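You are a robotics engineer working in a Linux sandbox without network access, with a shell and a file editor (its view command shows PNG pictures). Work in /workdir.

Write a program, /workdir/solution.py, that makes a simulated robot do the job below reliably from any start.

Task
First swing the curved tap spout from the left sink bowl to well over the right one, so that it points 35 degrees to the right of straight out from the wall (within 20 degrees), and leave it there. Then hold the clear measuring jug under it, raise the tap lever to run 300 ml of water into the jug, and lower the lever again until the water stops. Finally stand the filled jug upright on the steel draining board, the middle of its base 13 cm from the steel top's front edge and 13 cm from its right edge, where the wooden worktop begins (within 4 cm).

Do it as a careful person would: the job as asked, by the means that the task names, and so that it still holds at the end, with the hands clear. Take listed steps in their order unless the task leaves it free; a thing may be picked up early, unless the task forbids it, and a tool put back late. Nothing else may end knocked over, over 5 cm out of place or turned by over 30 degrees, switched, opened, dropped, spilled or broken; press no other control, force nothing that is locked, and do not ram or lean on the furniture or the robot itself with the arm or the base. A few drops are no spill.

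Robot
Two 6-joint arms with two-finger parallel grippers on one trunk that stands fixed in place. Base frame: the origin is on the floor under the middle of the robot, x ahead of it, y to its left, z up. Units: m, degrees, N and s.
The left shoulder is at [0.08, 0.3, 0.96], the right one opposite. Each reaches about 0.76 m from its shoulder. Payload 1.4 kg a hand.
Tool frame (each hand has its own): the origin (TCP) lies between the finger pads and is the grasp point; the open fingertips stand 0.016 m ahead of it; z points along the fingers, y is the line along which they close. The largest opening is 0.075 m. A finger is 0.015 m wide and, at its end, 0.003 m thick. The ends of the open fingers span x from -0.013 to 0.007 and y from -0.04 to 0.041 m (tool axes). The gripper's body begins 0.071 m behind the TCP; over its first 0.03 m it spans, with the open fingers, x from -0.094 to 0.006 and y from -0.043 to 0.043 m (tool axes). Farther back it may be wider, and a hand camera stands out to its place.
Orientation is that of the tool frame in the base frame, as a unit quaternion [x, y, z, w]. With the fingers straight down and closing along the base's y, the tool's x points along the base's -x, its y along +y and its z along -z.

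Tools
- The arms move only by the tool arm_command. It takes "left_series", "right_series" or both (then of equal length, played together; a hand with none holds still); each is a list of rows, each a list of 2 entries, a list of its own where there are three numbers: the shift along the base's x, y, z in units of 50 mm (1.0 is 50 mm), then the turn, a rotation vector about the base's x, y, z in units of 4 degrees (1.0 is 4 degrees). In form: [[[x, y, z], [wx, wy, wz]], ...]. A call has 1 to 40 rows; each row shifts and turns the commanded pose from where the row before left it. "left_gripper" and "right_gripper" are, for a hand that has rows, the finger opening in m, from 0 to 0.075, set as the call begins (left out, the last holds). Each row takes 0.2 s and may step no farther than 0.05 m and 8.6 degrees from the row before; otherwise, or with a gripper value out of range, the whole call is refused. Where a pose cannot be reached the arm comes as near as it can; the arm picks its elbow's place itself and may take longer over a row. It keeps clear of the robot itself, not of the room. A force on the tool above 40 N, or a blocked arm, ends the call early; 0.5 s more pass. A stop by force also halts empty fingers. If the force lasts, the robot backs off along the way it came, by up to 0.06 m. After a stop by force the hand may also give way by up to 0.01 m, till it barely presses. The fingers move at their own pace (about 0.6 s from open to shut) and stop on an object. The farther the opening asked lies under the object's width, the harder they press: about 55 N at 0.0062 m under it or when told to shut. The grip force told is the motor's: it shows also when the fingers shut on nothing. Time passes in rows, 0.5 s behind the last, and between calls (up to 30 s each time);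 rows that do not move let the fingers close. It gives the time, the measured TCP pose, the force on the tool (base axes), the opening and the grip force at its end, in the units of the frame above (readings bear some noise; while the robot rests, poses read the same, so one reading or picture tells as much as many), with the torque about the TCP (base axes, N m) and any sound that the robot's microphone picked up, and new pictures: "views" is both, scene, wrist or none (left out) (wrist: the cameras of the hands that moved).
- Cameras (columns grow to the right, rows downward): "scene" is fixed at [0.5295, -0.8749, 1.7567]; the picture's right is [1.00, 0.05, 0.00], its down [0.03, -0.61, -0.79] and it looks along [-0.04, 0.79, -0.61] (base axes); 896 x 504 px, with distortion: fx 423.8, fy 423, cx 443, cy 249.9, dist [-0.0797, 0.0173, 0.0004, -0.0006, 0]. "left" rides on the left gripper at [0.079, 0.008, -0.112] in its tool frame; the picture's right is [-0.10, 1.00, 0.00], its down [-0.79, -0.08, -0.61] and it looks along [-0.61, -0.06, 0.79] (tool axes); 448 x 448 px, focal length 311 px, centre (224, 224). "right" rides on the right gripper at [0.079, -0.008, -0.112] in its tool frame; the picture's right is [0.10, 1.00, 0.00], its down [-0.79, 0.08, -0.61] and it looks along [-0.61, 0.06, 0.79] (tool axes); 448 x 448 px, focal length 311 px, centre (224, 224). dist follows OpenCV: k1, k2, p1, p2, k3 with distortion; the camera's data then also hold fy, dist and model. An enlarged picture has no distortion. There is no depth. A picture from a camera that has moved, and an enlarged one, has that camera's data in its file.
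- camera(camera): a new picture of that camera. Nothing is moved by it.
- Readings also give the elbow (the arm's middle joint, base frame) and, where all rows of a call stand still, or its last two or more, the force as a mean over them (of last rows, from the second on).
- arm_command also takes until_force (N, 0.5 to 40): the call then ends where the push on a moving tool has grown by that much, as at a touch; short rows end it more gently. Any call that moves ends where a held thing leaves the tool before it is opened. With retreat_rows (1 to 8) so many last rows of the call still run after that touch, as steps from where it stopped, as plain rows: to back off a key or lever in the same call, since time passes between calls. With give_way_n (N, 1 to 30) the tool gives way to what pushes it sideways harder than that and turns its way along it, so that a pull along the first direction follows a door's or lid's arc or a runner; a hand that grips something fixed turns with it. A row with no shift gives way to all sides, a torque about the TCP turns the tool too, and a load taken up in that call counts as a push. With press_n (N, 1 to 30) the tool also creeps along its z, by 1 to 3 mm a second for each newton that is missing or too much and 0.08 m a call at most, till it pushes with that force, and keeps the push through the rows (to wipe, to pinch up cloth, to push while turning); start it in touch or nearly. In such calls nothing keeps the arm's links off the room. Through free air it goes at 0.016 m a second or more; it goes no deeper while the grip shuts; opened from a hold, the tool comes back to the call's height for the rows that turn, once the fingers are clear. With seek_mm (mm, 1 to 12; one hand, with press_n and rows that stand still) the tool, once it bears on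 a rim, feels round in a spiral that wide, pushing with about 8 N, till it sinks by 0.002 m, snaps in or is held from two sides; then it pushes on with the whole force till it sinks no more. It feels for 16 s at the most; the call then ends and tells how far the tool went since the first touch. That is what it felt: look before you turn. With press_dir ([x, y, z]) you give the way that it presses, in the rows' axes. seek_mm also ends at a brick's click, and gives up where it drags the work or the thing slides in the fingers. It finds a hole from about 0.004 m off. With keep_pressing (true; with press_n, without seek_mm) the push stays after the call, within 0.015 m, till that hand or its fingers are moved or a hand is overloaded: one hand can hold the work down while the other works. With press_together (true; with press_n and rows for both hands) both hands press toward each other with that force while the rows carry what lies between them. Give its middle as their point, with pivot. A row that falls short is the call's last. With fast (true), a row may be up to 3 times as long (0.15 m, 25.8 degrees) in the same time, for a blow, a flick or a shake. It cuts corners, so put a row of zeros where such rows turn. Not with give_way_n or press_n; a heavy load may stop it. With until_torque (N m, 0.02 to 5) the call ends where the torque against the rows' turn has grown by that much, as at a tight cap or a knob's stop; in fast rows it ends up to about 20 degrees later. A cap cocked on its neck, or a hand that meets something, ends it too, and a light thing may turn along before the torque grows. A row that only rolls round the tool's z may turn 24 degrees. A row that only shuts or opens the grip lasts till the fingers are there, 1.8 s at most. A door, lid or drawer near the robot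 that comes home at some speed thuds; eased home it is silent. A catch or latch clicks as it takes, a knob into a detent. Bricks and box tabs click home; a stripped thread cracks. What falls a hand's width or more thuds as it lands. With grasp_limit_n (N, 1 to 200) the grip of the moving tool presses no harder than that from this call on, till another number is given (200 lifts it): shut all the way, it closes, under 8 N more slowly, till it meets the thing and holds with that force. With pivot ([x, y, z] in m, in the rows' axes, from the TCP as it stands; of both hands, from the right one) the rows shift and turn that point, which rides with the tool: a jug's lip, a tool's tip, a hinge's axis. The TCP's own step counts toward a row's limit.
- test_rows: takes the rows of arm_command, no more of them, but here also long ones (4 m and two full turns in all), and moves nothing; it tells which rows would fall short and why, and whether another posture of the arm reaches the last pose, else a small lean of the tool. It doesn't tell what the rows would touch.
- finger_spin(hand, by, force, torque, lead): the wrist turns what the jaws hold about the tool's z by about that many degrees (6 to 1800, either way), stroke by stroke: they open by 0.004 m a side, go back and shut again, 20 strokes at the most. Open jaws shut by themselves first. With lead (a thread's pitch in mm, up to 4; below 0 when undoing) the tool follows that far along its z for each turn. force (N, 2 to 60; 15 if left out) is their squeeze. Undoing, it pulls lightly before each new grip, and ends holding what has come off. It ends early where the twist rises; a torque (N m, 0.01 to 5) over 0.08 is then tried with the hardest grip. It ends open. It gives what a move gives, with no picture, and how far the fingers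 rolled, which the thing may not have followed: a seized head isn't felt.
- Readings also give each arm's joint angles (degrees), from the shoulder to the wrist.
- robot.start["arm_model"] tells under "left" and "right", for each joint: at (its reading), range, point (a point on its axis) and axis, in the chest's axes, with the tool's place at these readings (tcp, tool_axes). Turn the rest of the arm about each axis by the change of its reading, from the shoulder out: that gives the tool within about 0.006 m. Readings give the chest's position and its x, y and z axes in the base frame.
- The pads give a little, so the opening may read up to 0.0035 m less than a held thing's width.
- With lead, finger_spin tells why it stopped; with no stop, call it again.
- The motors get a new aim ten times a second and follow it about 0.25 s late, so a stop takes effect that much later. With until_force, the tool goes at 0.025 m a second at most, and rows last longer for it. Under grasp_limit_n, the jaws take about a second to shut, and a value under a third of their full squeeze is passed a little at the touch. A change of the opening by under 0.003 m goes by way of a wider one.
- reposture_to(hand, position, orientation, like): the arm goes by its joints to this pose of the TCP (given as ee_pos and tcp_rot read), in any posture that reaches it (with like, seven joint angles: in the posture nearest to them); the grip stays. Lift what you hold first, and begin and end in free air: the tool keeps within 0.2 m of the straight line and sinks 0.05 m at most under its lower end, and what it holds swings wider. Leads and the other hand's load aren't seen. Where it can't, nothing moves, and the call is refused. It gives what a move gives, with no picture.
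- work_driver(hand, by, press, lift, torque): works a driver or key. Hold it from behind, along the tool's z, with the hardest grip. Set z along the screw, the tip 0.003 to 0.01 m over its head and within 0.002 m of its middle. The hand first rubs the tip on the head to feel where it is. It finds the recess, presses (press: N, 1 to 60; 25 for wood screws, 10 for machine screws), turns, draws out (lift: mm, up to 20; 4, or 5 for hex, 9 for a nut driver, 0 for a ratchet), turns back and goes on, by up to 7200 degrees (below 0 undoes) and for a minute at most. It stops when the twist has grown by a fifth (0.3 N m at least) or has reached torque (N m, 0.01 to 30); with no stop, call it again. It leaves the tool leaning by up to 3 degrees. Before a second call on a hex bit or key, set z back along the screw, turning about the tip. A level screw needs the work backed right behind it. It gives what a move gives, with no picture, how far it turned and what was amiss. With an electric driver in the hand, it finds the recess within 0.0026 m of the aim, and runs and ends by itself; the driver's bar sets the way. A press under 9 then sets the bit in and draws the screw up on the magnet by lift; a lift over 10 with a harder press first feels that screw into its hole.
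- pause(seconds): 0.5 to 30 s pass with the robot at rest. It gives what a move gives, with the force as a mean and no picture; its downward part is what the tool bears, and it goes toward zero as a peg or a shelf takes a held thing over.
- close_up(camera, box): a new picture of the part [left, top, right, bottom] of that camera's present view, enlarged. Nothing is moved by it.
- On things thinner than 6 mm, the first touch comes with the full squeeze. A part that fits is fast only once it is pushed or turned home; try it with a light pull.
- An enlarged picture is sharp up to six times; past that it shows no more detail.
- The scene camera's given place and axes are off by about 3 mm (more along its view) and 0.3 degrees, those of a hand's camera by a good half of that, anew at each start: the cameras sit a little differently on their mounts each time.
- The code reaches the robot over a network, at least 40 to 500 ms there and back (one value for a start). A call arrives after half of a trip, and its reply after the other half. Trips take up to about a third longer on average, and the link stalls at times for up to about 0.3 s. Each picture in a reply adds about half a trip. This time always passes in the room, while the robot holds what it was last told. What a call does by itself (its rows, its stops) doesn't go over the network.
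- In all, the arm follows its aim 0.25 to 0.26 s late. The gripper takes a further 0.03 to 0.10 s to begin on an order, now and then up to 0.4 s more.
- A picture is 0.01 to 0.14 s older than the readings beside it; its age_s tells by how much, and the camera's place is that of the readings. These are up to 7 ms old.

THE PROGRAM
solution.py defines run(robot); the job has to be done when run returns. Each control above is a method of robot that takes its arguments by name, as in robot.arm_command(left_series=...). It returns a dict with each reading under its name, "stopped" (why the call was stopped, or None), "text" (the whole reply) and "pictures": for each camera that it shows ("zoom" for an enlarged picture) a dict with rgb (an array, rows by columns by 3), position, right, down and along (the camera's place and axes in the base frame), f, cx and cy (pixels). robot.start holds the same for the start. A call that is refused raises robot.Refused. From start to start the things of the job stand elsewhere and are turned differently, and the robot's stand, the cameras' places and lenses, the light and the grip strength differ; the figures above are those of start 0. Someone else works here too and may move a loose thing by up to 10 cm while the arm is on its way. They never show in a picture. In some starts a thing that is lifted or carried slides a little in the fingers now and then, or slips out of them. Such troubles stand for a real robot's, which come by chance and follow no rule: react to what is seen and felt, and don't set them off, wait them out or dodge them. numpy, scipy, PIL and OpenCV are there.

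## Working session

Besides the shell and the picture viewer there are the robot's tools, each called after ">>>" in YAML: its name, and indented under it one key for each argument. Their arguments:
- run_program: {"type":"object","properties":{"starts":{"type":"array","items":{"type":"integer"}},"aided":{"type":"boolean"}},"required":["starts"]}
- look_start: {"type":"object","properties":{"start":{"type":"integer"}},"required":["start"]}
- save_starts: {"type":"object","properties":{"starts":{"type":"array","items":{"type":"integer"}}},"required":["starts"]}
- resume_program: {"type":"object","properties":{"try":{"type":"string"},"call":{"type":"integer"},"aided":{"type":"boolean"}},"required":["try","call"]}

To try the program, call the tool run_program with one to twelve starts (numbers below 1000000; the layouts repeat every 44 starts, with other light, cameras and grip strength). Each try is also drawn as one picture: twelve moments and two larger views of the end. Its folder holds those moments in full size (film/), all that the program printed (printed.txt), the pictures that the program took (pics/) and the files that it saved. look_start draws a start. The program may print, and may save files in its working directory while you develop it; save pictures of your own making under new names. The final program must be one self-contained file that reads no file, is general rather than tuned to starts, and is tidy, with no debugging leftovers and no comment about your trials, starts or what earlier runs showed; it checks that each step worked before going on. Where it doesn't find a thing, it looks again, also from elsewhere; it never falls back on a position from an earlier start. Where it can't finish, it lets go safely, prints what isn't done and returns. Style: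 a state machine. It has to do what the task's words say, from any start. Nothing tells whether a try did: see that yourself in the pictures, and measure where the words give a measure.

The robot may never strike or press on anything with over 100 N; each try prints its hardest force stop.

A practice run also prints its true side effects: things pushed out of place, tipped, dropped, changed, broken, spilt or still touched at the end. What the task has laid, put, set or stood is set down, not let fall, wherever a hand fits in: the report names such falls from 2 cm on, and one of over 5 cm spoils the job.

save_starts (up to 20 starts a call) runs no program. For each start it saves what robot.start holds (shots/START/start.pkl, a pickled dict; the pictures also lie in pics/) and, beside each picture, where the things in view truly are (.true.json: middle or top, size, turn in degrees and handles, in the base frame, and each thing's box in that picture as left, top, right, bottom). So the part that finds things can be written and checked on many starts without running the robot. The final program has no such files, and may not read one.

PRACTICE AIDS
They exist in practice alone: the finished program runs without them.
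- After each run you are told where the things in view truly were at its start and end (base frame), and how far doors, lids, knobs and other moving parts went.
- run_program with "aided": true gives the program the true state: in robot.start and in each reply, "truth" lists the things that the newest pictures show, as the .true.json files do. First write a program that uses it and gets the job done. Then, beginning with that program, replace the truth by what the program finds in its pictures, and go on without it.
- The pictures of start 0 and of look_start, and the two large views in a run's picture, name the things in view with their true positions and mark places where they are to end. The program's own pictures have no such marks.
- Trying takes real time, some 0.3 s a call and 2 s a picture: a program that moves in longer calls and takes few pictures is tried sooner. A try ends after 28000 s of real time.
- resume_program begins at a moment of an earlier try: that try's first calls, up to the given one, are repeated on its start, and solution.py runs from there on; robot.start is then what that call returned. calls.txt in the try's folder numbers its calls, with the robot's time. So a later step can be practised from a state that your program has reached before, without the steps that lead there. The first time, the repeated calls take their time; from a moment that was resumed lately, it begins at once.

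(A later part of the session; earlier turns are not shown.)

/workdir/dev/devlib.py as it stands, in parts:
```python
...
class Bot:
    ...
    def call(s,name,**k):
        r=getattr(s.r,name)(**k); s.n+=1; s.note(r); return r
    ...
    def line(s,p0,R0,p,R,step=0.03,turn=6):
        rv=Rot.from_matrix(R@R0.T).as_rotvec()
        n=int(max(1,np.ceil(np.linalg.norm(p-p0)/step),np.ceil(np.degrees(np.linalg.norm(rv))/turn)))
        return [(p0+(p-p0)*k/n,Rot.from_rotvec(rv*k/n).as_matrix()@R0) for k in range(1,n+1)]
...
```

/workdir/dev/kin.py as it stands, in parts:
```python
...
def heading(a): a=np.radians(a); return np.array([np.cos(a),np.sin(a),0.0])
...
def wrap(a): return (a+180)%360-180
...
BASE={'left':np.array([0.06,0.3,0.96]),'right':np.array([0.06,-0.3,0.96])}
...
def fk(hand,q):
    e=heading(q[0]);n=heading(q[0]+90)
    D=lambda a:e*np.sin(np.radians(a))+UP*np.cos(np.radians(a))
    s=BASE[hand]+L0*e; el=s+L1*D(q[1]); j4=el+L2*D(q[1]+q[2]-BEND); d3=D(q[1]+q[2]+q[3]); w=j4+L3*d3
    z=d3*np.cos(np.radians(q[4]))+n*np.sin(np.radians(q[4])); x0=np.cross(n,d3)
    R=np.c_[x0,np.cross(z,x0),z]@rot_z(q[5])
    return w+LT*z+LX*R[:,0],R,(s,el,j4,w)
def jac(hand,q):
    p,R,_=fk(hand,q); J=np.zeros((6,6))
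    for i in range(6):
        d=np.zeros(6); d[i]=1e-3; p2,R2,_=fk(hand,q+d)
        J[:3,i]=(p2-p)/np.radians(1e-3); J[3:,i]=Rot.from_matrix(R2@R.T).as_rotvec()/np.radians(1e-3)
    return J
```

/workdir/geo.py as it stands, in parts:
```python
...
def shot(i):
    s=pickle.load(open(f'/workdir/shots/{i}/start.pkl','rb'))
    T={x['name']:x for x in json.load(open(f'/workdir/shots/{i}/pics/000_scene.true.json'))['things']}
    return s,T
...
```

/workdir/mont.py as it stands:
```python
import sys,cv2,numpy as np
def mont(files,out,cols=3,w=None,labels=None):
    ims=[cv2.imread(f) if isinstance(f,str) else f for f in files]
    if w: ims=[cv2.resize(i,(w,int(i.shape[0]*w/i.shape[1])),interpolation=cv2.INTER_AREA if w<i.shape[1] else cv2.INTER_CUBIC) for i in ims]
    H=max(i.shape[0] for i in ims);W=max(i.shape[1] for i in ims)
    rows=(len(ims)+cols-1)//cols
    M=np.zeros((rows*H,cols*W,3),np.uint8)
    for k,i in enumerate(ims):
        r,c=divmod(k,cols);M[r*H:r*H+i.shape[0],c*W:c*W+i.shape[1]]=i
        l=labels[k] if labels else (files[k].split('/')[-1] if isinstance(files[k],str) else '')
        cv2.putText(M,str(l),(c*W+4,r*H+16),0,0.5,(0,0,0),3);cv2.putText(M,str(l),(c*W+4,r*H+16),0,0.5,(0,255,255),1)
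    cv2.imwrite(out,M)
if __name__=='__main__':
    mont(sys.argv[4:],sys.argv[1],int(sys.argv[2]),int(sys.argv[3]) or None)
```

View /workdir/start0/pics/000_scene.png

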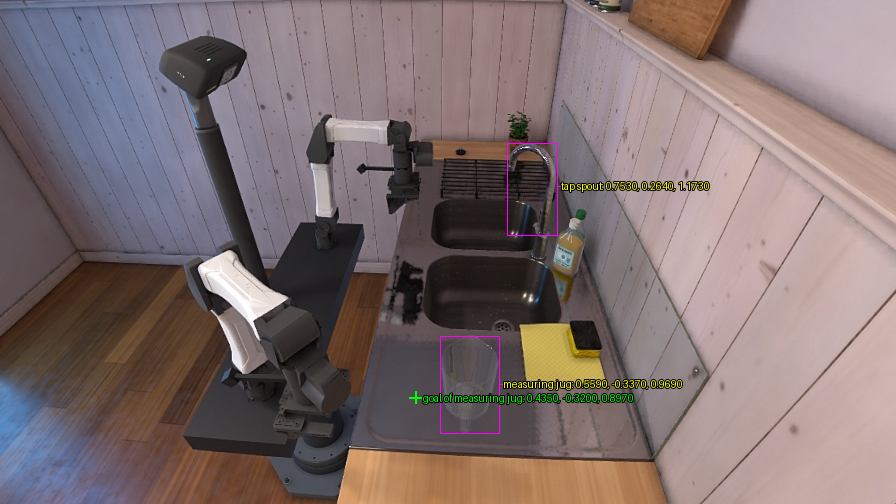

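```bash
cd /workdir; ls runs; ls runs/012*/ runs/012*/pics; cat runs/012*/log.txt | cut -c1-400 | head -30; cat runs/008*/log.txt | cut -c1-330; cat t7.py; cat t5.py
```

```text
002_start1
005_start0
005_start21
005_start22
005_start39
006_start1
006_start12
006_start15
006_start16
006_start17
006_start2
006_start23
006_start3
006_start31
006_start4
006_start43
006_start8
007_start17
008_start17
009_start17
010_start17
011_start17
012_start17
runs/012_start17/:
calls.txt
film
film.png
log.txt
pics
printed.txt
solution.py

runs/012_start17/pics:
031_zoom.json
031_zoom.png
033_scene.json
033_scene.png
035_left.json
035_left.png
036_left.json
036_left.png
037_left.json
037_left.png
038_right.json
038_right.png
039_left.json
039_left.png
041_right.json
041_right.png
042_left.json
042_left.png
043_right.json
043_right.png
044_left.json
044_left.png
045_right.json
045_right.png
046_zoom.json
046_zoom.png
047_left.json
047_left.png
048_right.json
048_right.png
049_zoom.json
049_zoom.png
050_zoom.json
050_zoom.png
#1 t=45.9 back left cmd=[0.7604 0.1916 1.013 ] err=[  0.4  -0.6 -24.3] rot=[ 0.5  2.9 -0. ] F=[14.3, -2.8, -2.0] T=[0.04, 0.11, -0.02] gap=0.0351 gf=0.2 stop=None 
#2 t=47.4 in left cmd=[0.7949 0.1862 1.0118] err=[-1.8  1.  -2.4] rot=[ 0.2  0.9 -0. ] F=[-15.4, 2.1, -0.5] T=[0.02, -0.11, -0.02] gap=0.0351 gf=0.2 stop=None 
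#3 t=48.5 grip left cmd=[0.7949 0.1862 1.0118] err=[-1.8  2.7 -2.3] rot=[-0.8  1.1  0.3] F=[-9.4, 1.8, -1.0] T=[-0.2, -0.08, 0.04] gap=0.0095 gf=54.9 stop=None 
[('tap spout', 28.4, [0.744, 0.103, 1.173], {}), ('measuring jug', 5, [0.655, 0.036, 0.981], {}), ('tap lever', -0.0, [0.79, 0.187, 1.007], {}), ('tap mixer knob', 0.1, [0.79, 0.193, 0.96], {})]
#4 t=49.4 open left cmd=[0.7949 0.1908 1.0117] err=[-1.3 -0.4 -2.3] rot=[ 2.4  1.2 -0.1] F=[-8.9, 0.4, 0.4] T=[0.43, 0.11, 0.13] gap=0.0091 gf=54.7 stop=None 
[('tap spout', 28.4, [0.744, 0.103, 1.173], {}), ('measuring jug', 5, [0.655, 0.036, 0.981], {}), ('tap lever', 0.8, [0.79, 0.187, 1.007], {}), ('tap mixer knob', -0.0, [0.79, 0.193, 0.96], {})]
#6 t=50.6 open left cmd=[0.7949 0.1952 1.0112] err=[-0.7 -1.2 -1.3] rot=[ 2.8  1.1 -0.6] F=[10.9, -1.5, 3.3] T=[0.59, 0.44, -0.01] gap=0.0094 gf=54.8 stop=None 
[('tap spout', 28.4, [0.744, 0.103, 1.173], {}), ('measuring jug', 5, [0.655, 0.036, 0.981], {}), ('tap lever', 5.2, [0.791, 0.191, 1.007], {}), ('tap mixer knob', -0.8, [0.79, 0.193, 0.96], {})]
#8 t=51.8 open left cmd=[0.7949 0.1997 1.0103] err=[ 0.1 -1.4 -1.3] rot=[ 2.6  0.9 -0.7] F=[-3.1, -1.2, 3.2] T=[0.57, 0.21, 0.05] gap=0.009 gf=55.3 stop=None 
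[('tap spout', 28.4, [0.744, 0.103, 1.173], {}), ('measuring jug', 5, [0.655, 0.036, 0.981], {}), ('tap lever', 10.2, [0.791, 0.195, 1.007], {}), ('tap mixer knob', -1.3, [0.79, 0.193, 0.96], {})]
#10 t=53.0 open left cmd=[0.7949 0.204  1.009 ] err=[ 0.1 -1.9 -0.7] rot=[ 2.8  0.7 -0.7] F=[6.5, 0.5, 3.3] T=[0.58, 0.38, 0.01] gap=0.009 gf=54.9 stop=None 
[('tap spout', 28.4, [0.744, 0.103, 1.173], {}), ('measuring jug', 6, [0.654, 0.035, 0.978], {}), ('tap lever', 15.0, [0.791, 0.199, 1.006], {}), ('tap mixer knob', -1.5, [0.79, 0.193, 0.96], {})]
#12 zoom
#13 t=55.1 shut left cmd=[0.7949 0.1808 1.0115] err=[ 0.1  5.  -2.9] rot=[-6.2  1.9  1. ] F=[-9.9, 3.3, 1.7] T=[-1.19, 0.2, -0.21] gap=0.0092 gf=55.2 stop=None 
[('tap spout', 28.4, [0.744, 0.103, 1.173], {}), ('measuring jug', 8, [0.65, 0.034, 0.968], {}), ('tap lever', -0.0, [0.792, 0.187, 1.007], {}), ('tap mixer knob', -2.3, [0.79, 0.193, 0.96], {})]
t: 55.1
left_ee_pos: [0.795, 0.1858, 1.0086]
left_tcp_rot: [0.048, 0.729, -0.05, 0.681]
left_wrist_force: [-9.9, 3.3, 1.7]
left_wrist_torque: [-1.19, 0.2, -0.21]
left_finger_gap: 0.0092
left_finger_force: 55.2
left_joint angles: [9.0, 63.0, 0.0, 43.2, -12.3, 91.1, 0.5]
left_elbow: [0.3109, 0.2612, 1.0814]
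right_ee_pos: [0.5815, 0.0088, 1.0072]
right_tcp_rot: [-0.223, 0.812, 0.144, 0.52]
right_wrist_force: [-4.3, -2.2, -2.0]
right_wrist_torque: [-0.01, 0.06, 0.05]
right_finger_gap: 0.021
right_finger_force: 55.5
#1 t=6.7 prespout left cmd=[0.592  0.2384 1.1613] err=[-0.3  1.8  3.4] rot=[-0.1 -0.3  0.1] F=[2.1, -0.8, 0.6] T=[0.02, 0.01, 0.03] gap=0.0749 gf=0.1 stop=None 
#2 t=8.6 in left cmd=[0.7009 0.2259 1.1709] err=[-2.7  1.5  5.6] rot=[-0.2 -0.7  0. ] F=[-12.5, 1.4, -4.3] T=[0.01, -0.11, 0.02] gap=0.0749 gf=0.1 stop=None 
#3 zoom
#4 t=10.6 swing left cmd=[0.6681 0.1598 1.1713] err=[ 3.3  7.6 -6.6] rot=[0.  1.2 2.1] F=[2.9, 0.1, 2.6] T=[0.04, 0.12, 0.05] gap=0.0749 gf=0.1 stop=None 
-27.7
#5 t=12.3 swing left cmd=[0.6532 0.1125 1.1717] err=[ 2.3  5.8 -4. ] rot=[0.  0.9 1.4] F=[6.4, -0.6, 0.8] T=[-0.02, 0.05, 0.04] gap=0.0749 gf=0.0 stop=None 
-8.2
#6 t=14.0 swing left cmd=[0.6554 0.064  1.1722] err=[-0.5  6.7 -0.7] rot=[-0.   0.7  1.1] F=[-8.8, 6.2, -2.6] T=[-0.09, -0.02, -0.06] gap=0.0749 gf=0.1 stop=None 
10.8
#7 t=15.8 swing left cmd=[0.6744 0.02   1.1726] err=[-0.1  9.2  1.6] rot=[-0.3  0.4  1.2] F=[-6.9, 3.7, -1.9] T=[-0.09, -0.01, -0.02] gap=0.0749 gf=0.1 stop=None 
28.1
#8 zoom
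#9 t=16.9 off left cmd=[0.6843 0.044  1.1726] err=[-2.2 -0.6  3.9] rot=[ 0.2 -0.2  0. ] F=[-9.2, 2.9, -2.5] T=[0.0, -0.04, 0.04] gap=0.0749 gf=0.0 stop=None 
#10 t=18.4 back left cmd=[0.5859 0.0843 1.1441] err=[ 5.2 -2.8 -4.1] rot=[0.5 0.7 0.1] F=[8.1, -3.6, 1.4] T=[0.03, 0.09, 0.01] gap=0.0749 gf=0.1 stop=None 
28.1
#11 t=21.6 prelever left cmd=[0.5991 0.2166 1.0718] err=[-0.6  0.  -7.6] rot=[ 0.2  0.7 -0.2] F=[-4.5, -0.6, -3.7] T=[0.0, -0.16, 0.04] gap=0.0749 gf=0.0 stop=None 
#12 t=23.3 prelever left cmd=[0.7327 0.1959 1.0355] err=[-2.5 -1.5  5.6] rot=[-0.1 -0.6 -0.2] F=[-13.7, 2.8, -3.0] T=[0.0, -0.04, 0.03] gap=0.0349 gf=0.0 stop=None 
#13 zoom
#14 t=29.1 pre right cmd=[ 0.3992 -0.418   1.0289] err=[-0.7 -2.7 -1.2] rot=[-0.2  0.8 -0.5] F=[3.2, -2.6, 1.7] T=[0.01, 0.09, 0.02] gap=0.0751 gf=0.1 stop=None 
#15 t=30.6 in right cmd=[ 0.4725 -0.418   1.0023] err=[-5.3  1.8 -3.3] rot=[0.1 0.5 0.1] F=[-3.0, -0.7, -0.3] T=[0.01, 0.04, 0.09] gap=0.0751 gf=0.1 stop=None 
#16 zoom
#17 t=32.2 shut right cmd=[ 0.4725 -0.418   1.0023] err=[-4.8  2.1 -2.9] rot=[-0.1  0.4  0.2] F=[-4.4, 1.5, 0.1] T=[-0.07, -0.03, 0.01] gap=0.0206 gf=55.6 stop=None 
{'name': 'measuring jug', 'centre': [0.547, -0.422, 0.974], 'size': [0.173, 0.12, 0.145], 'yaw': 174.0, 'tilt': 7, 'foot_top_z': [0.892, 1.056], 'handles': [[0.467, -0.413, 0.978]]}
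#18 t=33.6 lift right cmd=[ 0.4725 -0.418   1.0373] err=[ -6.7   1.6 -23.2] rot=[ 1.5  3.9 -0.1] F=[-1.7, 1.2, -6.6] T=[-0.11, 0.01, 0.06] gap=0.0206 gf=54.8 stop=None 
{'name': 'measuring jug', 'centre': [0.543, -0.421, 0.983], 'size': [0.173, 0.12, 0.145], 'yaw': 173.0, 'tilt': 7, 'foot_top_z': [0.901, 1.065], 'handles': [[0.464, -0.412, 0.993]]}
#19 zoom
#20 t=39.1 carry right cmd=[0.5918 0.0175 1.03  ] err=[ -8.   -6.5 -18. ] rot=[-1.4  2.6 -0.1] F=[-6.1, -4.5, -3.1] T=[-0.02, 0.07, 0.04] gap=0.0207 gf=54.8 stop=None 
{'name': 'measuring jug', 'centre': [0.656, 0.034, 0.981], 'size': [0.173, 0.12, 0.145], 'yaw': -156.0, 'tilt': 4, 'foot_top_z': [0.903, 1.059], 'handles': [[0.583, 0.001, 0.99]]}
#21 zoom
[-4.9, -2.4, -1.8] [-0.02, 0.04, 0.07]
#23 t=43.7 lever in left cmd=[0.7948 0.1863 1.0187] err=[-14.1   2.4   9.9] rot=[-0.  -0.7 -0.1] F=[-3.2, 0.4, 0.2] T=[-0.01, -0.06, 0.03] gap=0.0349 gf=0.0 stop=None {'left hand out of reach, approached as far as the arm can': 'row 5 (row 5: the arm is stretched; short by 0.014 m and 0.0 degrees)'}
t: 43.7
left_ee_pos: [0.7807, 0.1887, 1.0286]
left_tcp_rot: [0.062, 0.787, -0.047, 0.612]
left_wrist_force: [-3.2, 0.4, 0.2]
left_wrist_torque: [-0.01, -0.06, 0.03]
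left_finger_gap: 0.0349
left_finger_force: 0.0
left_joint angles: [8.8, 69.5, 0.0, 16.1, 18.6, 89.9, -0.1]
left_elbow: [0.3218, 0.26, 1.0511]
left hand out of reach, approached as far as the arm can: row 5 (row 5: the arm is stretched;
#24 zoom
{'tap spout': {'name': 'tap spout', 'centre': [0.744, 0.103, 1.173], 'handles': [[0.685, 0.072, 1.234]], 'moves': 'turns', 'axis': [0.0, 0.0, 1.0], 'pivot': [0.79, 0.128, 0.99], 'now': 28.1, 'shut_open': [35.0, -45.0]}, 'measuring jug': {'name': 'measuring jug', 'centre': [0.656, 0.035, 0.981], 'size': [0.173, 0.12, 0.145], 'yaw
import sys; sys.path.insert(0,'dev')
from vis import *
from mont import mont
import pickle,glob
P0={'r1': 0.059, 'r0': 0.05, 'H': 0.1456, 'lip': 0.013, 'lw': 15.5, 'lipz': 0.002, 'rb': 0.0496, 'zb': 0.0036, 'foot': 0.0404, 'hx0': 0.094, 'hx1': 0.0924, 'hz1': 0.036, 'hzt': 0.128, 'hzw': 0.125, 'hr': 0.014, 'ha': 0.0052, 'hb': 0.0105, 'hat': 0.006, 'haw': 0.008, 'hbw': 0.0105}
def jug(p,eye):
    a=np.linspace(0,360,145); bump=np.exp(-((a-180)/p['lw'])**2); r=p['r1']+p['lip']*bump
    rim=np.c_[r*np.cos(np.radians(a)),r*np.sin(np.radians(a)),p['H']+p['lipz']*bump]
    h=np.linspace(0.008,0.135,8); k=(p['r1']-p['r0'])/p['H']; r=(p['r0']+k*h)[:,None]
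    side=outline(h[:,None]*UP,r*[1,0,0],r*[0,1,0],eye,k)
    t=np.radians(np.linspace(90,0,7)); hr=p['hr']
    c=np.r_[[[0.058,p['hzw']]],np.c_[p['hx0']-hr+hr*np.cos(t),p['hzt']-hr+hr*np.sin(t)],[[p['hx1'],p['hz1']]]]
    t=np.r_[t[0],t,t[-1]]; ha=np.r_[p['haw'],np.linspace(p['hat'],p['ha'],7),p['ha']]; hb=np.r_[p['hbw'],np.full(8,p['hb'])]
    hd=bar_outline(np.c_[c[:,0],0*t,c[:,1]],np.c_[np.cos(t),0*t,np.sin(t)],ha,hb,eye)
    tt=np.radians(np.linspace(0,180,9)); ends=[x[-1] for x in hd]; mid=(ends[0]+ends[1])/2
    tip=mid+np.cos(tt)[:,None]*(ends[0]-mid)-np.sin(tt)[:,None]*UP*0.008
    return np.concatenate([split(rim,48),split(ring(p['rb'],p['zb']),32),split(ring(p['foot'],0),24)]+[split(x,10) for x in side]+[split(x,14) for x in hd]+[split(tip,3)])
V=[]
for f in sorted(glob.glob('runs/006_*/zooms.pkl')):
    Z=pickle.load(open(f,'rb')); j=Z['truth']['measuring jug']
    if j['tilt']: continue
    o,e,q,_=find_sink(View(Z['scene'])); v=View(Z['jug']).moved(e[:3],e[3:])
    c=np.array([*j['centre'][:2],0.897])+o-np.array(Z['truth']['tap spout']['pivot'])*[1,1,0]
    V.append((v,c,j['yaw'],f))
def place(p,v,c,yaw,x):
    R=rot_z(yaw+x[3]); o=c-0.013*R[:,0]+x[:3]; return jug(p,(v.pos-o)@R)@R.T+o
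p=dict(P0); X=np.zeros((len(V),4))
for it in range(4):
    Q=[]
    for k,(v,c,yaw,f) in enumerate(V):
        X[k],q=fit(v,lambda x:v.pixels(place(p,v,c,yaw,x)),X[k],[0.004,0.004,0.001,0.5],reach=(14,5),centre=np.zeros(4),tries=500); Q.append(q)
    print(np.round(Q,2)); 
    tabs=[]
    for k,(v,c,yaw,f) in enumerate(V):
        uv=v.pixels(place(p,v,c,yaw,X[k])); tabs.append((v,c,yaw,X[k],uv[:,2],normals(uv)[:,2],profiles(v,uv,14)))
    def score(p):
        t=0
        for v,c,yaw,x,u,n,E in tabs:
            s=np.clip(((v.pixels(place(p,v,c,yaw,x)[:,2])-u)*n).sum(-1)+14,0,27.99); i=s.astype(int); f=s-i; r=np.arange(len(E)); t+=(E[r,i]*(1-f)+E[r,i+1]*f).sum()
        return t
    for key in p:
        ds=np.arange(-0.003,0.0031,0.0004)*(1500 if key=='lw' else 1); ds=np.r_[0,ds]; p[key]+=ds[np.argmax([score({**p,key:p[key]+d}) for d in ds])]
    print({k:round(float(v),4) for k,v in p.items()})
print(np.array([X[k,:3]@rot_z(V[k][2]) for k in range(len(V))]).round(4).T)
mont([draw(v,v.pixels(place(p,v,c,yaw,X[k])),gain=2)[:,195:701] for k,(v,c,yaw,f) in enumerate(V)][:8],'v/a.png',4)
import sys; sys.path.insert(0,'dev')
from vis import *
from geo import shot
import time,pickle
def rrect(x0,x1,y0,y1,r,z):
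    a=np.radians(np.linspace(0,90,8)); P=[]
    for k,(cx,cy) in enumerate([(x1-r,y1-r),(x0+r,y1-r),(x0+r,y0+r),(x1-r,y0+r)]):
        P+=list(np.c_[cx+r*np.cos(a+k*np.pi/2),cy+r*np.sin(a+k*np.pi/2),0*a+z])
    return np.array(P+P[:1])
def npieces(line,n):
    line=np.asarray(line,float); return pieces(line,np.linalg.norm(np.diff(line,axis=0),axis=1).sum()/n)
names='rx0 rx1 ry0 ry1 rr lx0 lx1 ly0 ly1 lr right left front back zb'.split()
m0=np.array([-0.357,0.028,-0.333,-0.018,0.075,-0.362,0.02,0.018,0.34,0.075,-0.678,0.70,-0.482,0.157,0.897])
def model(m):
    return np.concatenate([npieces(rrect(*m[0:5],m[14]),40),npieces(rrect(*m[5:10],m[14]),40),
      npieces([[-0.47,m[10],0.9],[0.14,m[10],0.9]],20),npieces([[-0.47,m[11],0.9],[0.14,m[11],0.9]],10),
      npieces([[m[12],-1.0,0.9],[m[12],0.7,0.9]],35),npieces([[m[13],-0.9,0.9],[m[13],0.7,0.9]],30)])
V=[];
for i in range(60):
    s,T=shot(i); V.append((View(s['pictures']['scene']),np.array(T['tap spout']['pivot'])*[1,1,0]))
m=m0.copy(); X=np.zeros((60,6))
for it in range(4):
    M=model(m); sc=[]
    for k,(v,o) in enumerate(V):
        X[k],q=fit(v,lambda x:v.moved(x[:3],x[3:]).pixels(M+o),X[k],[0.003]*3+[0.3]*3,reach=(8,4),centre=np.zeros(6),tries=500,prior=0.4); sc.append(q)
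    print(it,np.mean(sc),np.min(sc),X.mean(0).round(4),X.std(0).round(4))
    Xc=X-X.mean(0)
    tabs=[]
    for k,(v,o) in enumerate(V):
        w=v.moved(Xc[k,:3],Xc[k,3:]); uv=w.pixels(M+o); tabs.append((w,o,uv[:,2],normals(uv)[:,2],profiles(w,uv,8)))
    def score(m):
        M=model(m)[:,2]; t=0
        for w,o,u,n,E in tabs:
            s=np.clip(((w.pixels(M+o)-u)*n).sum(-1)+8,0,15.99); i=s.astype(int); f=s-i; r=np.arange(len(E)); t+=(E[r,i]*(1-f)+E[r,i+1]*f).sum()
        return t
    for j in range(len(m)):
        ds=np.arange(-0.008,0.0081,0.0005)*(2 if j in(4,9) else 1); m[j]+=ds[np.argmax([score(m+d*np.eye(len(m))[j]) for d in ds])]
    print(dict(zip(names,m.round(4).tolist())))
pickle.dump((m,X),open('dev/kit.pkl','wb'))
```

```bash
cd /workdir; R=runs/012_start17/pics; python3 mont.py v/a.png 4 448 $R/035_left.png $R/036_left.png $R/044_left.png $R/038_right.png $R/043_right.png $R/045_right.png $R/048_right.png $R/050_zoom.png; ls runs/008_start17/pics; python3 mont.py v/b.png 2 0 $R/046_zoom.png $R/049_zoom.png
```

```text
000_left.json
000_left.png
000_right.json
000_right.png
000_scene.json
000_scene.png
001_left.json
001_left.png
003_left.json
003_left.png
004_zoom.json
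004_zoom.png
005_left.json
005_left.png
006_left.json
006_left.png
008_left.json
008_left.png
009_left.json
009_left.png
010_zoom.json
010_zoom.png
012_left.json
012_left.png
014_left.json
014_left.png
015_left.json
015_left.png
016_zoom.json
016_zoom.png
018_right.json
018_right.png
020_right.json
020_right.png
021_zoom.json
021_zoom.png
022_right.json
022_right.png
023_right.json
023_right.png
024_zoom.json
024_zoom.png
025_right.json
025_right.png
027_zoom.json
027_zoom.png
029_left.json
029_left.png
030_zoom.json
030_zoom.png
```

View /workdir/v/a.png

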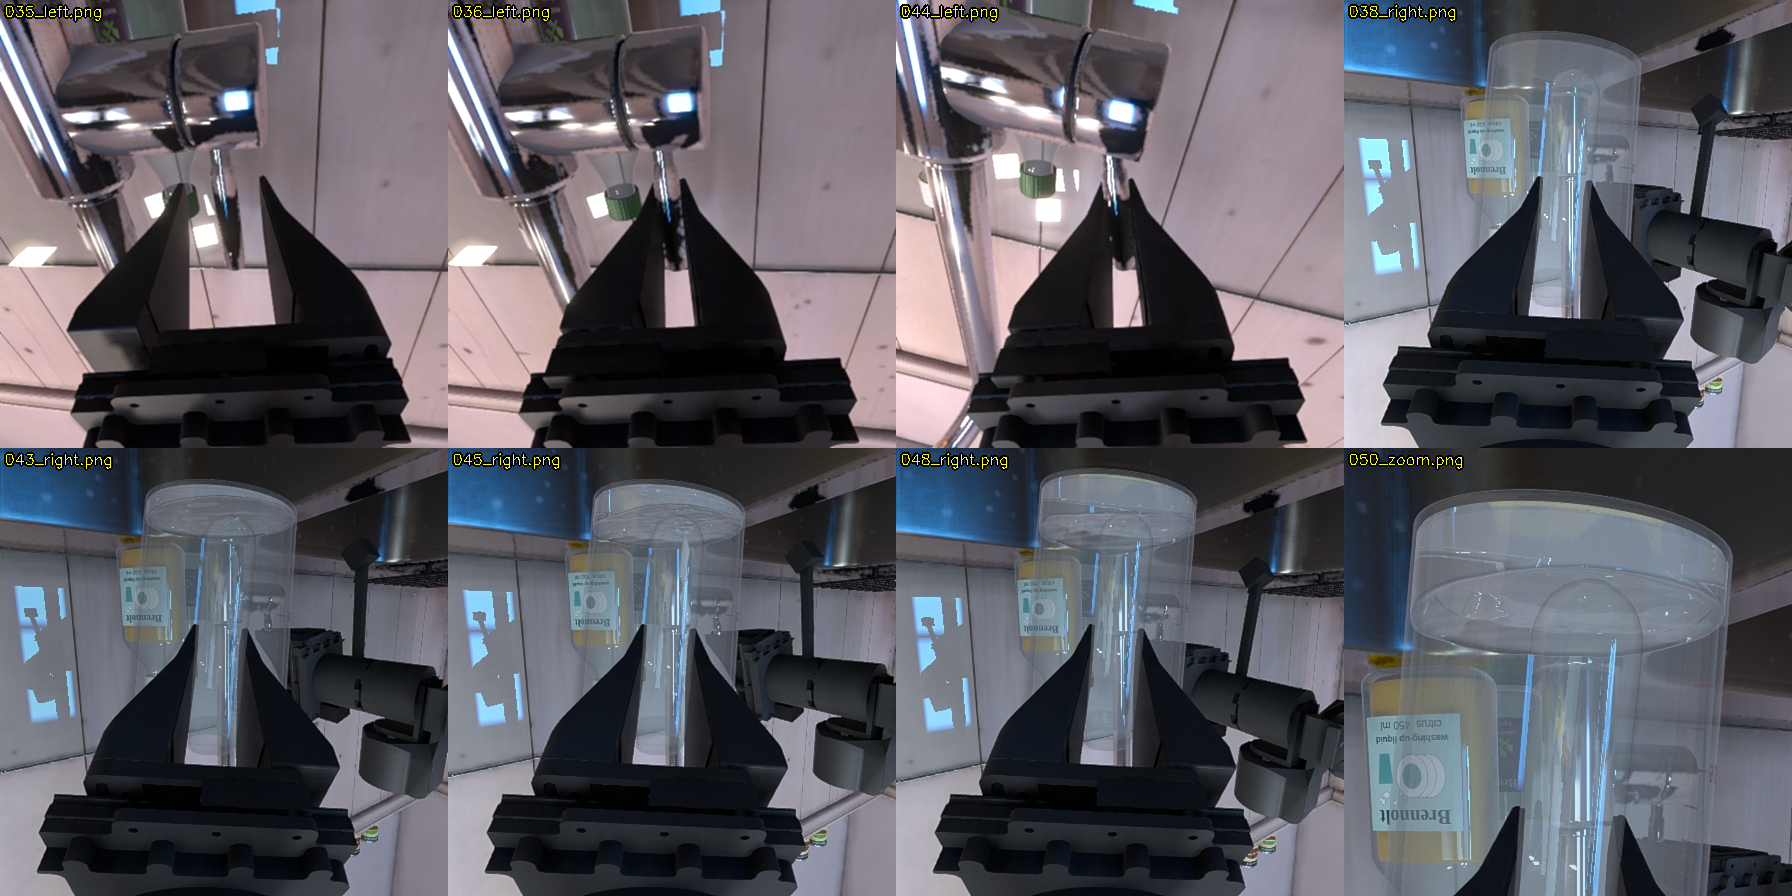

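View /workdir/v/b.png

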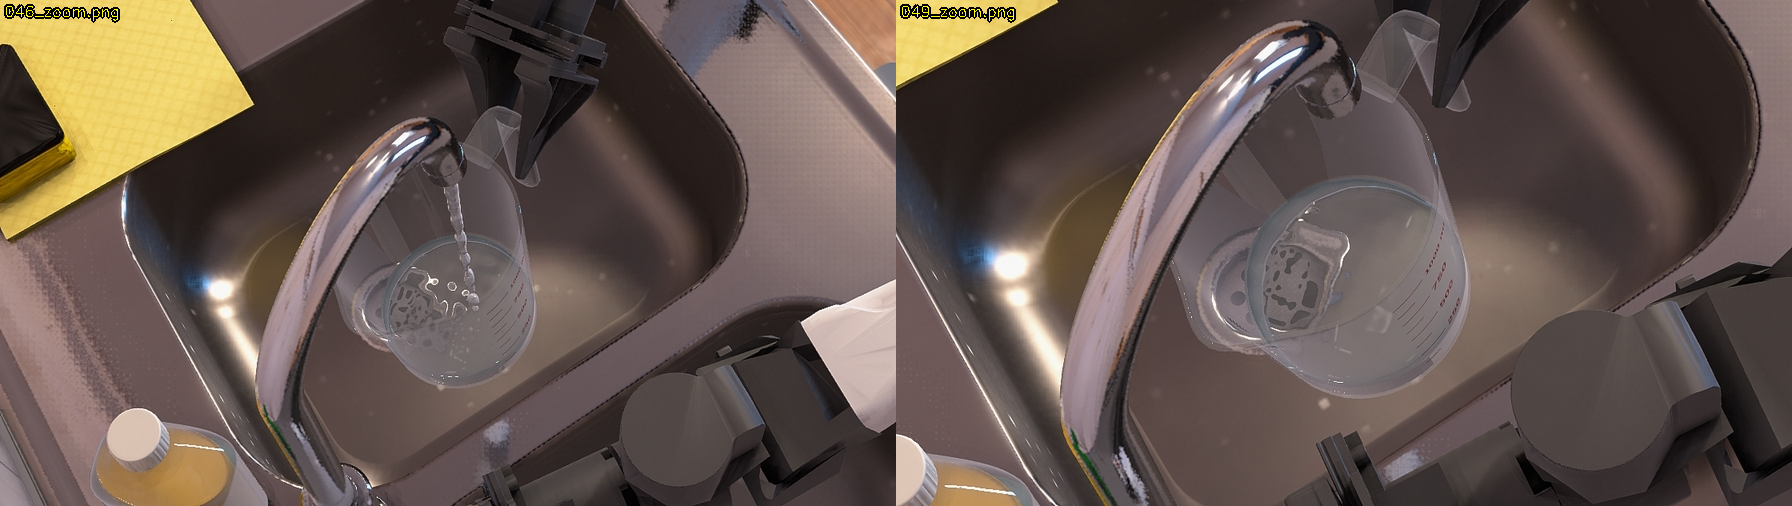

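```bash
cd /workdir; cat > t8.py <<'E'
import sys; sys.path.insert(0,'dev')
from kin import *
from geo import *
for i in range(44):
    s,T=shot(i); o=np.array(T['tap spout']['pivot'])*[1,1,0]; j=T.get('measuring jug'); c=s['pictures']['scene']
    p=np.array(j['centre'])-0.0135*heading(j['yaw']); d=p-BASE['right']
    print(i,'y0 %.2f'%o[1],'K',(p-o)[:2].round(2),'r %.2f'%np.hypot(*d[:2]),'dev %4.0f'%wrap(j['yaw']+180-np.degrees(np.arctan2(d[1],d[0]))),'cam',(c['position']-o).round(2),'f %.0f'%c['f'],j['box'], '' if abs(s['left_ee_pos'][2]-1.033)<0.01 and abs(s['right_ee_pos'][2]-1.033)<.01 else (s['left_ee_pos'],s['left_joint angles'],s['right_ee_pos'],s['right_joint angles']))
print(s.keys())
E
python3 t8.py
```

```text
0 y0 0.23 K [-0.23 -0.55] r 0.50 dev   90 cam [-0.26 -1.1   1.76] f 424 [440, 336, 499, 433] 
1 y0 0.33 K [-0.32 -0.54] r 0.41 dev -115 cam [-0.66 -0.95  1.94] f 459 [439, 354, 494, 437] 
2 y0 0.08 K [-0.25 -0.59] r 0.52 dev  -20 cam [-0.73 -1.1   2.11] f 558 [474, 367, 552, 442] 
3 y0 0.08 K [-0.29 -0.55] r 0.47 dev -109 cam [-0.51 -1.03  1.73] f 430 [456, 348, 518, 442] 
4 y0 0.08 K [-0.37 -0.54] r 0.39 dev   81 cam [0.12 0.31 1.92] f 535 [334, 119, 385, 197] 
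5 y0 0.08 K [-0.34 -0.51] r 0.41 dev  -25 cam [-0.3  -0.82  1.98] f 402 [384, 348, 441, 409] 
6 y0 0.13 K [-0.25 -0.46] r 0.49 dev   17 cam [-0.54 -0.87  1.89] f 444 [439, 343, 504, 418] ([0.4974, 0.3014, 0.883], [-0.3, 52.3, 0.0, 51.1, 76.5, 89.6, -0.3], [0.2355, -0.4611, 1.0348], [-36.2, 1.4, 0.0, 90.8, 88.2, 90.2, -35.8])
7 y0 0.13 K [-0.32 -0.52] r 0.42 dev   43 cam [-0.62 -0.99  1.73] f 459 [433, 361, 499, 464] 
8 y0 0.13 K [-0.3  -0.39] r 0.43 dev  -11 cam [-0.13  0.4   1.92] f 572 [397, 169, 479, 250] 
9 y0 0.13 K [-0.35 -0.51] r 0.39 dev -131 cam [-0.34 -0.87  1.94] f 403 [389, 355, 449, 422] 
10 y0 0.13 K [-0.32 -0.54] r 0.43 dev -169 cam [-0.39 -0.97  1.84] f 413 [399, 362, 480, 438] 
11 y0 0.13 K [-0.22 -0.46] r 0.51 dev  -93 cam [-0.63 -0.75  1.96] f 455 [476, 334, 534, 412] 
12 y0 0.33 K [-0.41 -0.51] r 0.34 dev -101 cam [-0.79  0.08  2.  ] f 638 [560, 261, 640, 352] 
13 y0 0.13 K [-0.32 -0.55] r 0.43 dev  -96 cam [-0.48 -1.05  1.71] f 437 [407, 355, 472, 455] 
14 y0 0.13 K [-0.2  -0.51] r 0.54 dev  -28 cam [-0.36 -0.89  1.92] f 408 [440, 348, 511, 416] 
15 y0 0.33 K [-0.38 -0.53] r 0.36 dev   54 cam [-0.24  0.54  1.69] f 627 [483, 163, 544, 253] 
16 y0 0.13 K [-0.2  -0.59] r 0.55 dev -171 cam [-0.6  -1.56  2.27] f 638 [472, 353, 541, 423] 
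17 y0 0.13 K [-0.23 -0.55] r 0.51 dev   13 cam [0.01 0.28 1.97] f 512 [304, 147, 373, 219] 
18 y0 0.13 K [-0.33 -0.52] r 0.41 dev   25 cam [-0.31 -1.12  2.19] f 534 [375, 347, 446, 413] 
19 y0 0.23 K [-0.31 -0.61] r 0.42 dev  174 cam [-0.6  -0.92  1.9 ] f 455 [453, 395, 536, 475] 
20 y0 0.13 K [-0.27 -0.43] r 0.46 dev   41 cam [-0.38 -0.97  1.84] f 404 [428, 315, 487, 388] 
21 y0 0.13 K [-0.19 -0.61] r 0.57 dev -169 cam [0.08 0.2  1.95] f 493 [259, 147, 327, 217] 
22 y0 0.23 K [-0.27 -0.42] r 0.47 dev -162 cam [-0.79  0.14  1.91] f 638 [477, 248, 570, 341] 
23 y0 0.33 K [-0.22 -0.58] r 0.52 dev   79 cam [-0.02  0.32  1.9 ] f 496 [333, 139, 384, 213] 
24 y0 0.13 K [-0.24 -0.48] r 0.49 dev  -99 cam [-0.53 -1.02  2.24] f 562 [445, 340, 496, 417] 
25 y0 0.13 K [-0.39 -0.57] r 0.37 dev -169 cam [-0.86 -1.19  1.95] f 567 [450, 366, 522, 448] 
26 y0 0.13 K [-0.22 -0.45] r 0.52 dev -102 cam [-0.52 -1.06  1.67] f 438 [478, 308, 536, 398] 
27 y0 0.33 K [-0.31 -0.53] r 0.43 dev -116 cam [-0.61 -1.09  1.82] f 496 [435, 354, 496, 449] 
28 y0 0.08 K [-0.19 -0.51] r 0.56 dev   54 cam [-0.78 -0.96  2.2 ] f 542 [507, 314, 557, 393] 
29 y0 0.23 K [-0.25 -0.48] r 0.49 dev  -41 cam [-0.22 -1.02  1.86] f 416 [420, 317, 480, 387] 
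30 y0 0.13 K [-0.36 -0.58] r 0.40 dev    3 cam [-0.29 -1.07  2.23] f 533 [370, 371, 439, 435] 
31 y0 0.33 K [-0.3  -0.48] r 0.45 dev -164 cam [-0.73  0.07  2.01] f 630 [504, 228, 597, 315] 
32 y0 0.08 K [-0.26 -0.47] r 0.48 dev  122 cam [-0.26 -1.21  2.1 ] f 532 [430, 321, 480, 401] 
33 y0 0.33 K [-0.34 -0.42] r 0.44 dev   76 cam [-0.75 -1.02  2.29] f 471 [426, 279, 472, 331] 
34 y0 0.13 K [-0.34 -0.6 ] r 0.43 dev  -58 cam [-0.65 -1.18  2.06] f 547 [444, 378, 500, 463] 
35 y0 0.33 K [-0.22 -0.51] r 0.52 dev -165 cam [-0.77 -1.14  2.22] f 477 [471, 276, 511, 335] 
36 y0 0.18 K [-0.22 -0.61] r 0.53 dev -132 cam [-0.24 -0.92  1.93] f 393 [432, 368, 499, 435] 
37 y0 0.23 K [-0.31 -0.43] r 0.43 dev  129 cam [-0.8   0.15  1.9 ] f 638 [513, 251, 582, 353] 
38 y0 0.13 K [-0.38 -0.55] r 0.37 dev   26 cam [-0.37 -1.3   2.  ] f 540 [396, 342, 474, 420] 
39 y0 0.33 K [-0.35 -0.45] r 0.42 dev -103 cam [-0.79 -0.03  2.02] f 628 [502, 268, 583, 355] 
40 y0 0.08 K [-0.21 -0.42] r 0.53 dev  -85 cam [-0.71 -0.86  1.82] f 420 [474, 290, 530, 363] 
41 y0 0.33 K [-0.2 -0.5] r 0.54 dev  -52 cam [-0.09  0.49  1.73] f 582 [356, 151, 432, 235] 
42 y0 0.08 K [-0.36 -0.44] r 0.38 dev -154 cam [-0.37 -0.86  1.94] f 396 [414, 321, 481, 383] ([0.4982, 0.2999, 0.8908], [0.2, 52.4, 0.0, 49.1, 78.3, 90.5, -0.3], [0.2355, -0.4596, 1.0351], [-36.2, 1.3, 0.0, 90.7, 88.3, 89.9, -35.8])
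43 y0 -0.17 K [-0.2  -0.41] r 0.60 dev   35 cam [-0.54 -0.76  2.03] f 455 [454, 326, 516, 393] ([0.2384, 0.4648, 1.0353], [-36.2, 1.2, 0.0, 90.6, 87.0, 90.7, -35.9], [0.496, -0.3003, 0.8741], [0.2, 52.3, 0.0, 53.1, 74.8, 90.5, -0.3])
dict_keys(['stopped', 'text', 't', 'left_ee_pos', 'left_tcp_rot', 'left_wrist_force', 'left_wrist_torque', 'left_finger_gap', 'left_finger_force', 'left_joint angles', 'left_elbow', 'right_ee_pos', 'right_tcp_rot', 'right_wrist_force', 'right_wrist_torque', 'right_finger_gap', 'right_finger_force', 'right_joint angles', 'right_elbow', 'chest position', 'chest axes', 'pictures', 'arm_model'])
```

```bash
mkdir -p /workdir/src; cd /workdir
cat > src/10_geometry.py <<'E'
"""Swings the spout over the right bowl, runs 300 ml into the measuring jug and stands it on the draining board."""
import copy
import itertools
from collections import Counter, namedtuple

import cv2
import numpy as np
from scipy.ndimage import gaussian_filter1d, maximum_filter1d
from scipy.spatial.transform import Rotation

# ---------------------------------------------------------------- geometry (m, degrees)

UP = np.array([0.0, 0.0, 1.0])


class Pose(namedtuple("Pose", "p R")):
    """A place p and axes R (as columns)."""

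    def __matmul__(self, other):
        return Pose(self.p + self.R @ other.p, self.R @ other.R)

    def inverse(self):
        return Pose(-self.R.T @ self.p, self.R.T)

    def place(self, points):
        return np.asarray(points) @ self.R.T + self.p

    def shifted(self, shift):
        return Pose(self.p + shift, self.R)

    def turned(self, rotation_vector, about):
        turn = rotation(rotation_vector)
        return Pose(about + turn @ (self.p - about), turn @ self.R)

    def towards(self, other, part):
        return Pose(self.p + part * (other.p - self.p), rotation(part * turn_between(self, other)) @ self.R)


def rotation(vector):
    return Rotation.from_rotvec(np.radians(vector)).as_matrix()


def turn_between(a, b):
    return np.degrees(Rotation.from_matrix(b.R @ a.R.T).as_rotvec())


def heading(azimuth):
    return np.array([np.cos(np.radians(azimuth)), np.sin(np.radians(azimuth)), 0.0])


def azimuth_of(vector):
    return np.degrees(np.arctan2(vector[1], vector[0]))


def wrap(angle):
    return (angle + 180) % 360 - 180


def upright(position, azimuth):
    return Pose(np.asarray(position, float), rotation(azimuth * UP))


def hand_pose(position, azimuth, dip):
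    """Fingers pointing along the azimuth and dip degrees down, closing level, with the hand's camera below them."""
    z = heading(azimuth) * np.cos(np.radians(dip)) - UP * np.sin(np.radians(dip))
    y = heading(azimuth + 90)
    return Pose(np.asarray(position, float), np.c_[np.cross(y, z), y, z])


E
cat > src/20_arm.py <<'E'
# ---------------------------------------------------------------- the arms

ARM_BASE = {"left": np.array([0.06, 0.3, 0.96]), "right": np.array([0.06, -0.3, 0.96])}
SHOULDER, UPPER_ARM, FOREARM, WRIST, ELBOW_BEND = 0.02, 0.264, 0.2522, 0.074, 13.74
TCP_FROM_WRIST = np.array([0.0438, 0.0, 0.1664])
JOINT_LOW = np.array([-148.0, -60.0, 18.0, -88.0, -88.0, -118.0])
JOINT_HIGH = np.array([148.0, 118.0, 170.0, 88.0, 88.0, 118.0])
JOINT_STIFFNESS = np.array([80.0, 80.0, 80.0, 40.0, 10.0, 10.0])  # N m per radian
WIDE_OPEN = 0.075


class Trouble(Exception):
    """A step that can't be done."""


class Arm:
    """One arm: its kinematics, its readings and the pose that it was last told to hold (aim)."""

    def __init__(self, link, side):
        self.link, self.side, self.base = link, side, ARM_BASE[side]
        self.aim = self.pose
        self.load = None  # weight (N) and its centre in the tool frame

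    @property
    def pose(self):
        return Pose(np.array(self.reading("ee_pos")), Rotation.from_quat(self.reading("tcp_rot")).as_matrix())

    @property
    def gap(self):
        return self.reading("finger_gap")

    def reading(self, name):
        return self.link.readings[f"{self.side}_{name}"]

    def bearing(self, point):
        return azimuth_of(point - self.base)

    def joints(self, pose):
        """The joint angles for a pose; beyond reach, those of the stretched arm."""
        wrist = pose.place(-TCP_FROM_WRIST) - self.base
        yaw = azimuth_of(wrist)
        out, side, z = heading(yaw), heading(yaw + 90), pose.R[:, 2]
        lean = np.arctan2(z @ out, z[2]) % (2 * np.pi)
        r, h = wrist @ out - WRIST * np.sin(lean) - SHOULDER, wrist[2] - WRIST * np.cos(lean)
        bend = np.arccos(np.clip((r * r + h * h - UPPER_ARM**2 - FOREARM**2) / (2 * UPPER_ARM * FOREARM), -1, 1))
        lift = np.degrees(np.arctan2(r, h) - np.arctan2(FOREARM * np.sin(bend), UPPER_ARM + FOREARM * np.cos(bend)))
        elbow = np.degrees(bend) + ELBOW_BEND
        x = out * np.cos(lean) - UP * np.sin(lean)
        roll = np.degrees(np.arctan2(pose.R[:, 0] @ np.cross(z, x), pose.R[:, 0] @ x))
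        return np.array([yaw, lift, elbow, wrap(np.degrees(lean) - lift - elbow), np.degrees(np.arcsin(z @ side)), roll])

    def chain(self, q):
        """The tool's pose at these joint angles, and each joint's axis and a point on it."""
        out, side = heading(q[0]), heading(q[0] + 90)
        leans = np.radians([q[1], q[1] + q[2] - ELBOW_BEND, q[1] + q[2] + q[3]])
        links = np.outer(np.sin(leans), out) + np.outer(np.cos(leans), UP)
        points = self.base + np.cumsum([0 * UP, SHOULDER * out, *(links.T * [UPPER_ARM, FOREARM, WRIST]).T, 0 * UP], axis=0)
        x = np.cross(side, links[2])
        axes = np.c_[x, side, links[2]] @ rotation([-q[4], 0, 0]) @ rotation([0, 0, q[5]])
        return Pose(points[-1] + axes @ TCP_FROM_WRIST, axes), np.array([UP, side, side, side, -x, axes[:, 2]]), points

    def ease(self, pose):
        """How far inside its range the arm is at this pose, in degrees; below zero it can't be reached."""
        q = self.joints(pose)
        clear_of_base = np.linalg.norm((pose.place(-TCP_FROM_WRIST) - self.base)[:2]) - 0.13
        return min((q - JOINT_LOW).min(), (JOINT_HIGH - q).min(), 400 * clear_of_base)

    def allowing_for_load(self, pose):
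        """The aim at which the soft joints, bent by the load, hold the tool at this pose."""
        if self.load is None:
            return pose
        q = self.joints(pose)
        _, axes, points = self.chain(q)
        weight, centre = self.load
        torque = (np.cross(pose.place(centre) - points, -weight * UP) * axes).sum(1)
        return self.chain(q - np.degrees(torque / JOINT_STIFFNESS))[0]

    def follow(self, aims, grip=None, **options):
        """Plays the aims as rows. Tells whether it got through them all."""
        if grip is not None:
            options[f"{self.side}_gripper"] = grip
        for first in range(0, len(aims), 40):
            part = [self.aim, *aims[first:first + 40]]
            rows = [[((b.p - a.p) / 0.05).tolist(), (turn_between(a, b) / 4).tolist()] for a, b in zip(part, part[1:])]
            reply = self.link.call("arm_command", **{f"{self.side}_series": rows}, **options)
            self.aim = part[-1]
            if reply["stopped"] or any("out of reach" in name for name in reply):
                self.aim = self.pose
                return False
        return True

    def trace(self, aim_at, step, **options):
        """Follows the path aim_at(0..1), easing in and out, at up to step m a row."""
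        probe = [aim_at(t) for t in np.linspace(0, 1, 21)]
        length = max(max(np.linalg.norm(b.p - a.p), np.linalg.norm(turn_between(a, b)) * 0.005)
                     for a, b in zip(probe, probe[1:])) * 20
        t = np.linspace(0, 1, int(1.3 * length / step) + 3)[1:]
        return self.follow([aim_at(s) for s in t - 0.3 * np.sin(2 * np.pi * t) / (2 * np.pi)], **options)

    def glide(self, pose, step=0.025, **options):
        """Takes the tool to the pose along a straight line."""
        start, end = self.aim, self.allowing_for_load(pose)
        return self.trace(lambda t: start.towards(end, t), step, **options)

    def swing(self, pose, step=0.035, **options):
        """Takes the tool to the pose with all joints turning evenly."""
        start, end = self.joints(self.aim), self.joints(self.allowing_for_load(pose))
        return self.trace(lambda t: self.chain(start + t * (end - start))[0], step, **options)

    def settle(self, pose, within=0.004):
        """Moves the aim on until the tool, which friction holds back, reads this pose."""
        for _ in range(3):
            miss = pose.p - self.pose.p
            if np.linalg.norm(miss) < within or np.linalg.norm(miss) > 0.06:
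                break
            start, end = self.aim, self.aim.shifted(miss).turned(turn_between(self.pose, pose), self.aim.p + miss)
            self.trace(lambda t: start.towards(end, t), 0.02)
        return np.linalg.norm(pose.p - self.pose.p)

    def set_grip(self, opening):
        self.follow([self.aim] * 3, grip=opening)


E
cat > build.py <<'E'
import glob
open('/workdir/job.py','w').write(''.join(open(f).read() for f in sorted(glob.glob('/workdir/src/*.py'))).rstrip()+'\n')
E
python3 build.py; cat > t9.py <<'E'
import sys; sys.path.insert(0,'dev')
import kin, time
from job import *
class L: readings={'right_ee_pos':[.3,-.3,1.1],'right_tcp_rot':[0,1,0,0]}
a=Arm(L,'right'); rng=np.random.default_rng(0)
for k in range(5):
    q=rng.uniform([-40,-20,30,-60,-60,-60],[40,50,120,30,60,60]); P,ax,pt=a.chain(q); p,R,_=kin.fk('right',q)
    J=kin.jac('right',q)
    print(np.abs(P.p-p).max(),np.abs(P.R-R).max(),np.abs(a.joints(P)-q).max(),np.abs(J[3:].T-ax).max(),np.abs(J[:3].T-np.cross(ax,p-pt)).max())
t=time.time(); [a.ease(hand_pose([.4,-.3,1],10,20)) for _ in range(1000)]; print(time.time()-t)
E
python3 t9.py
```

```text
5.551115123125783e-17 8.326672684688674e-17 1.7763568394002505e-13 6.939037148998443e-12 5.950837171614376e-06
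1.1102230246251565e-16 1.1102230246251565e-16 4.263256414560601e-14 4.49597026275228e-11 4.700276833802253e-06
5.551115123125783e-17 1.1102230246251565e-16 1.4210854715202004e-14 8.637535131583718e-12 4.329778523770589e-06
0.0 1.1102230246251565e-16 6.394884621840902e-14 4.334976821951386e-12 6.202275384892264e-06
1.1102230246251565e-16 1.1102230246251565e-16 5.684341886080802e-14 4.0699998926641e-11 2.8296327591326165e-06
0.38681530952453613
```

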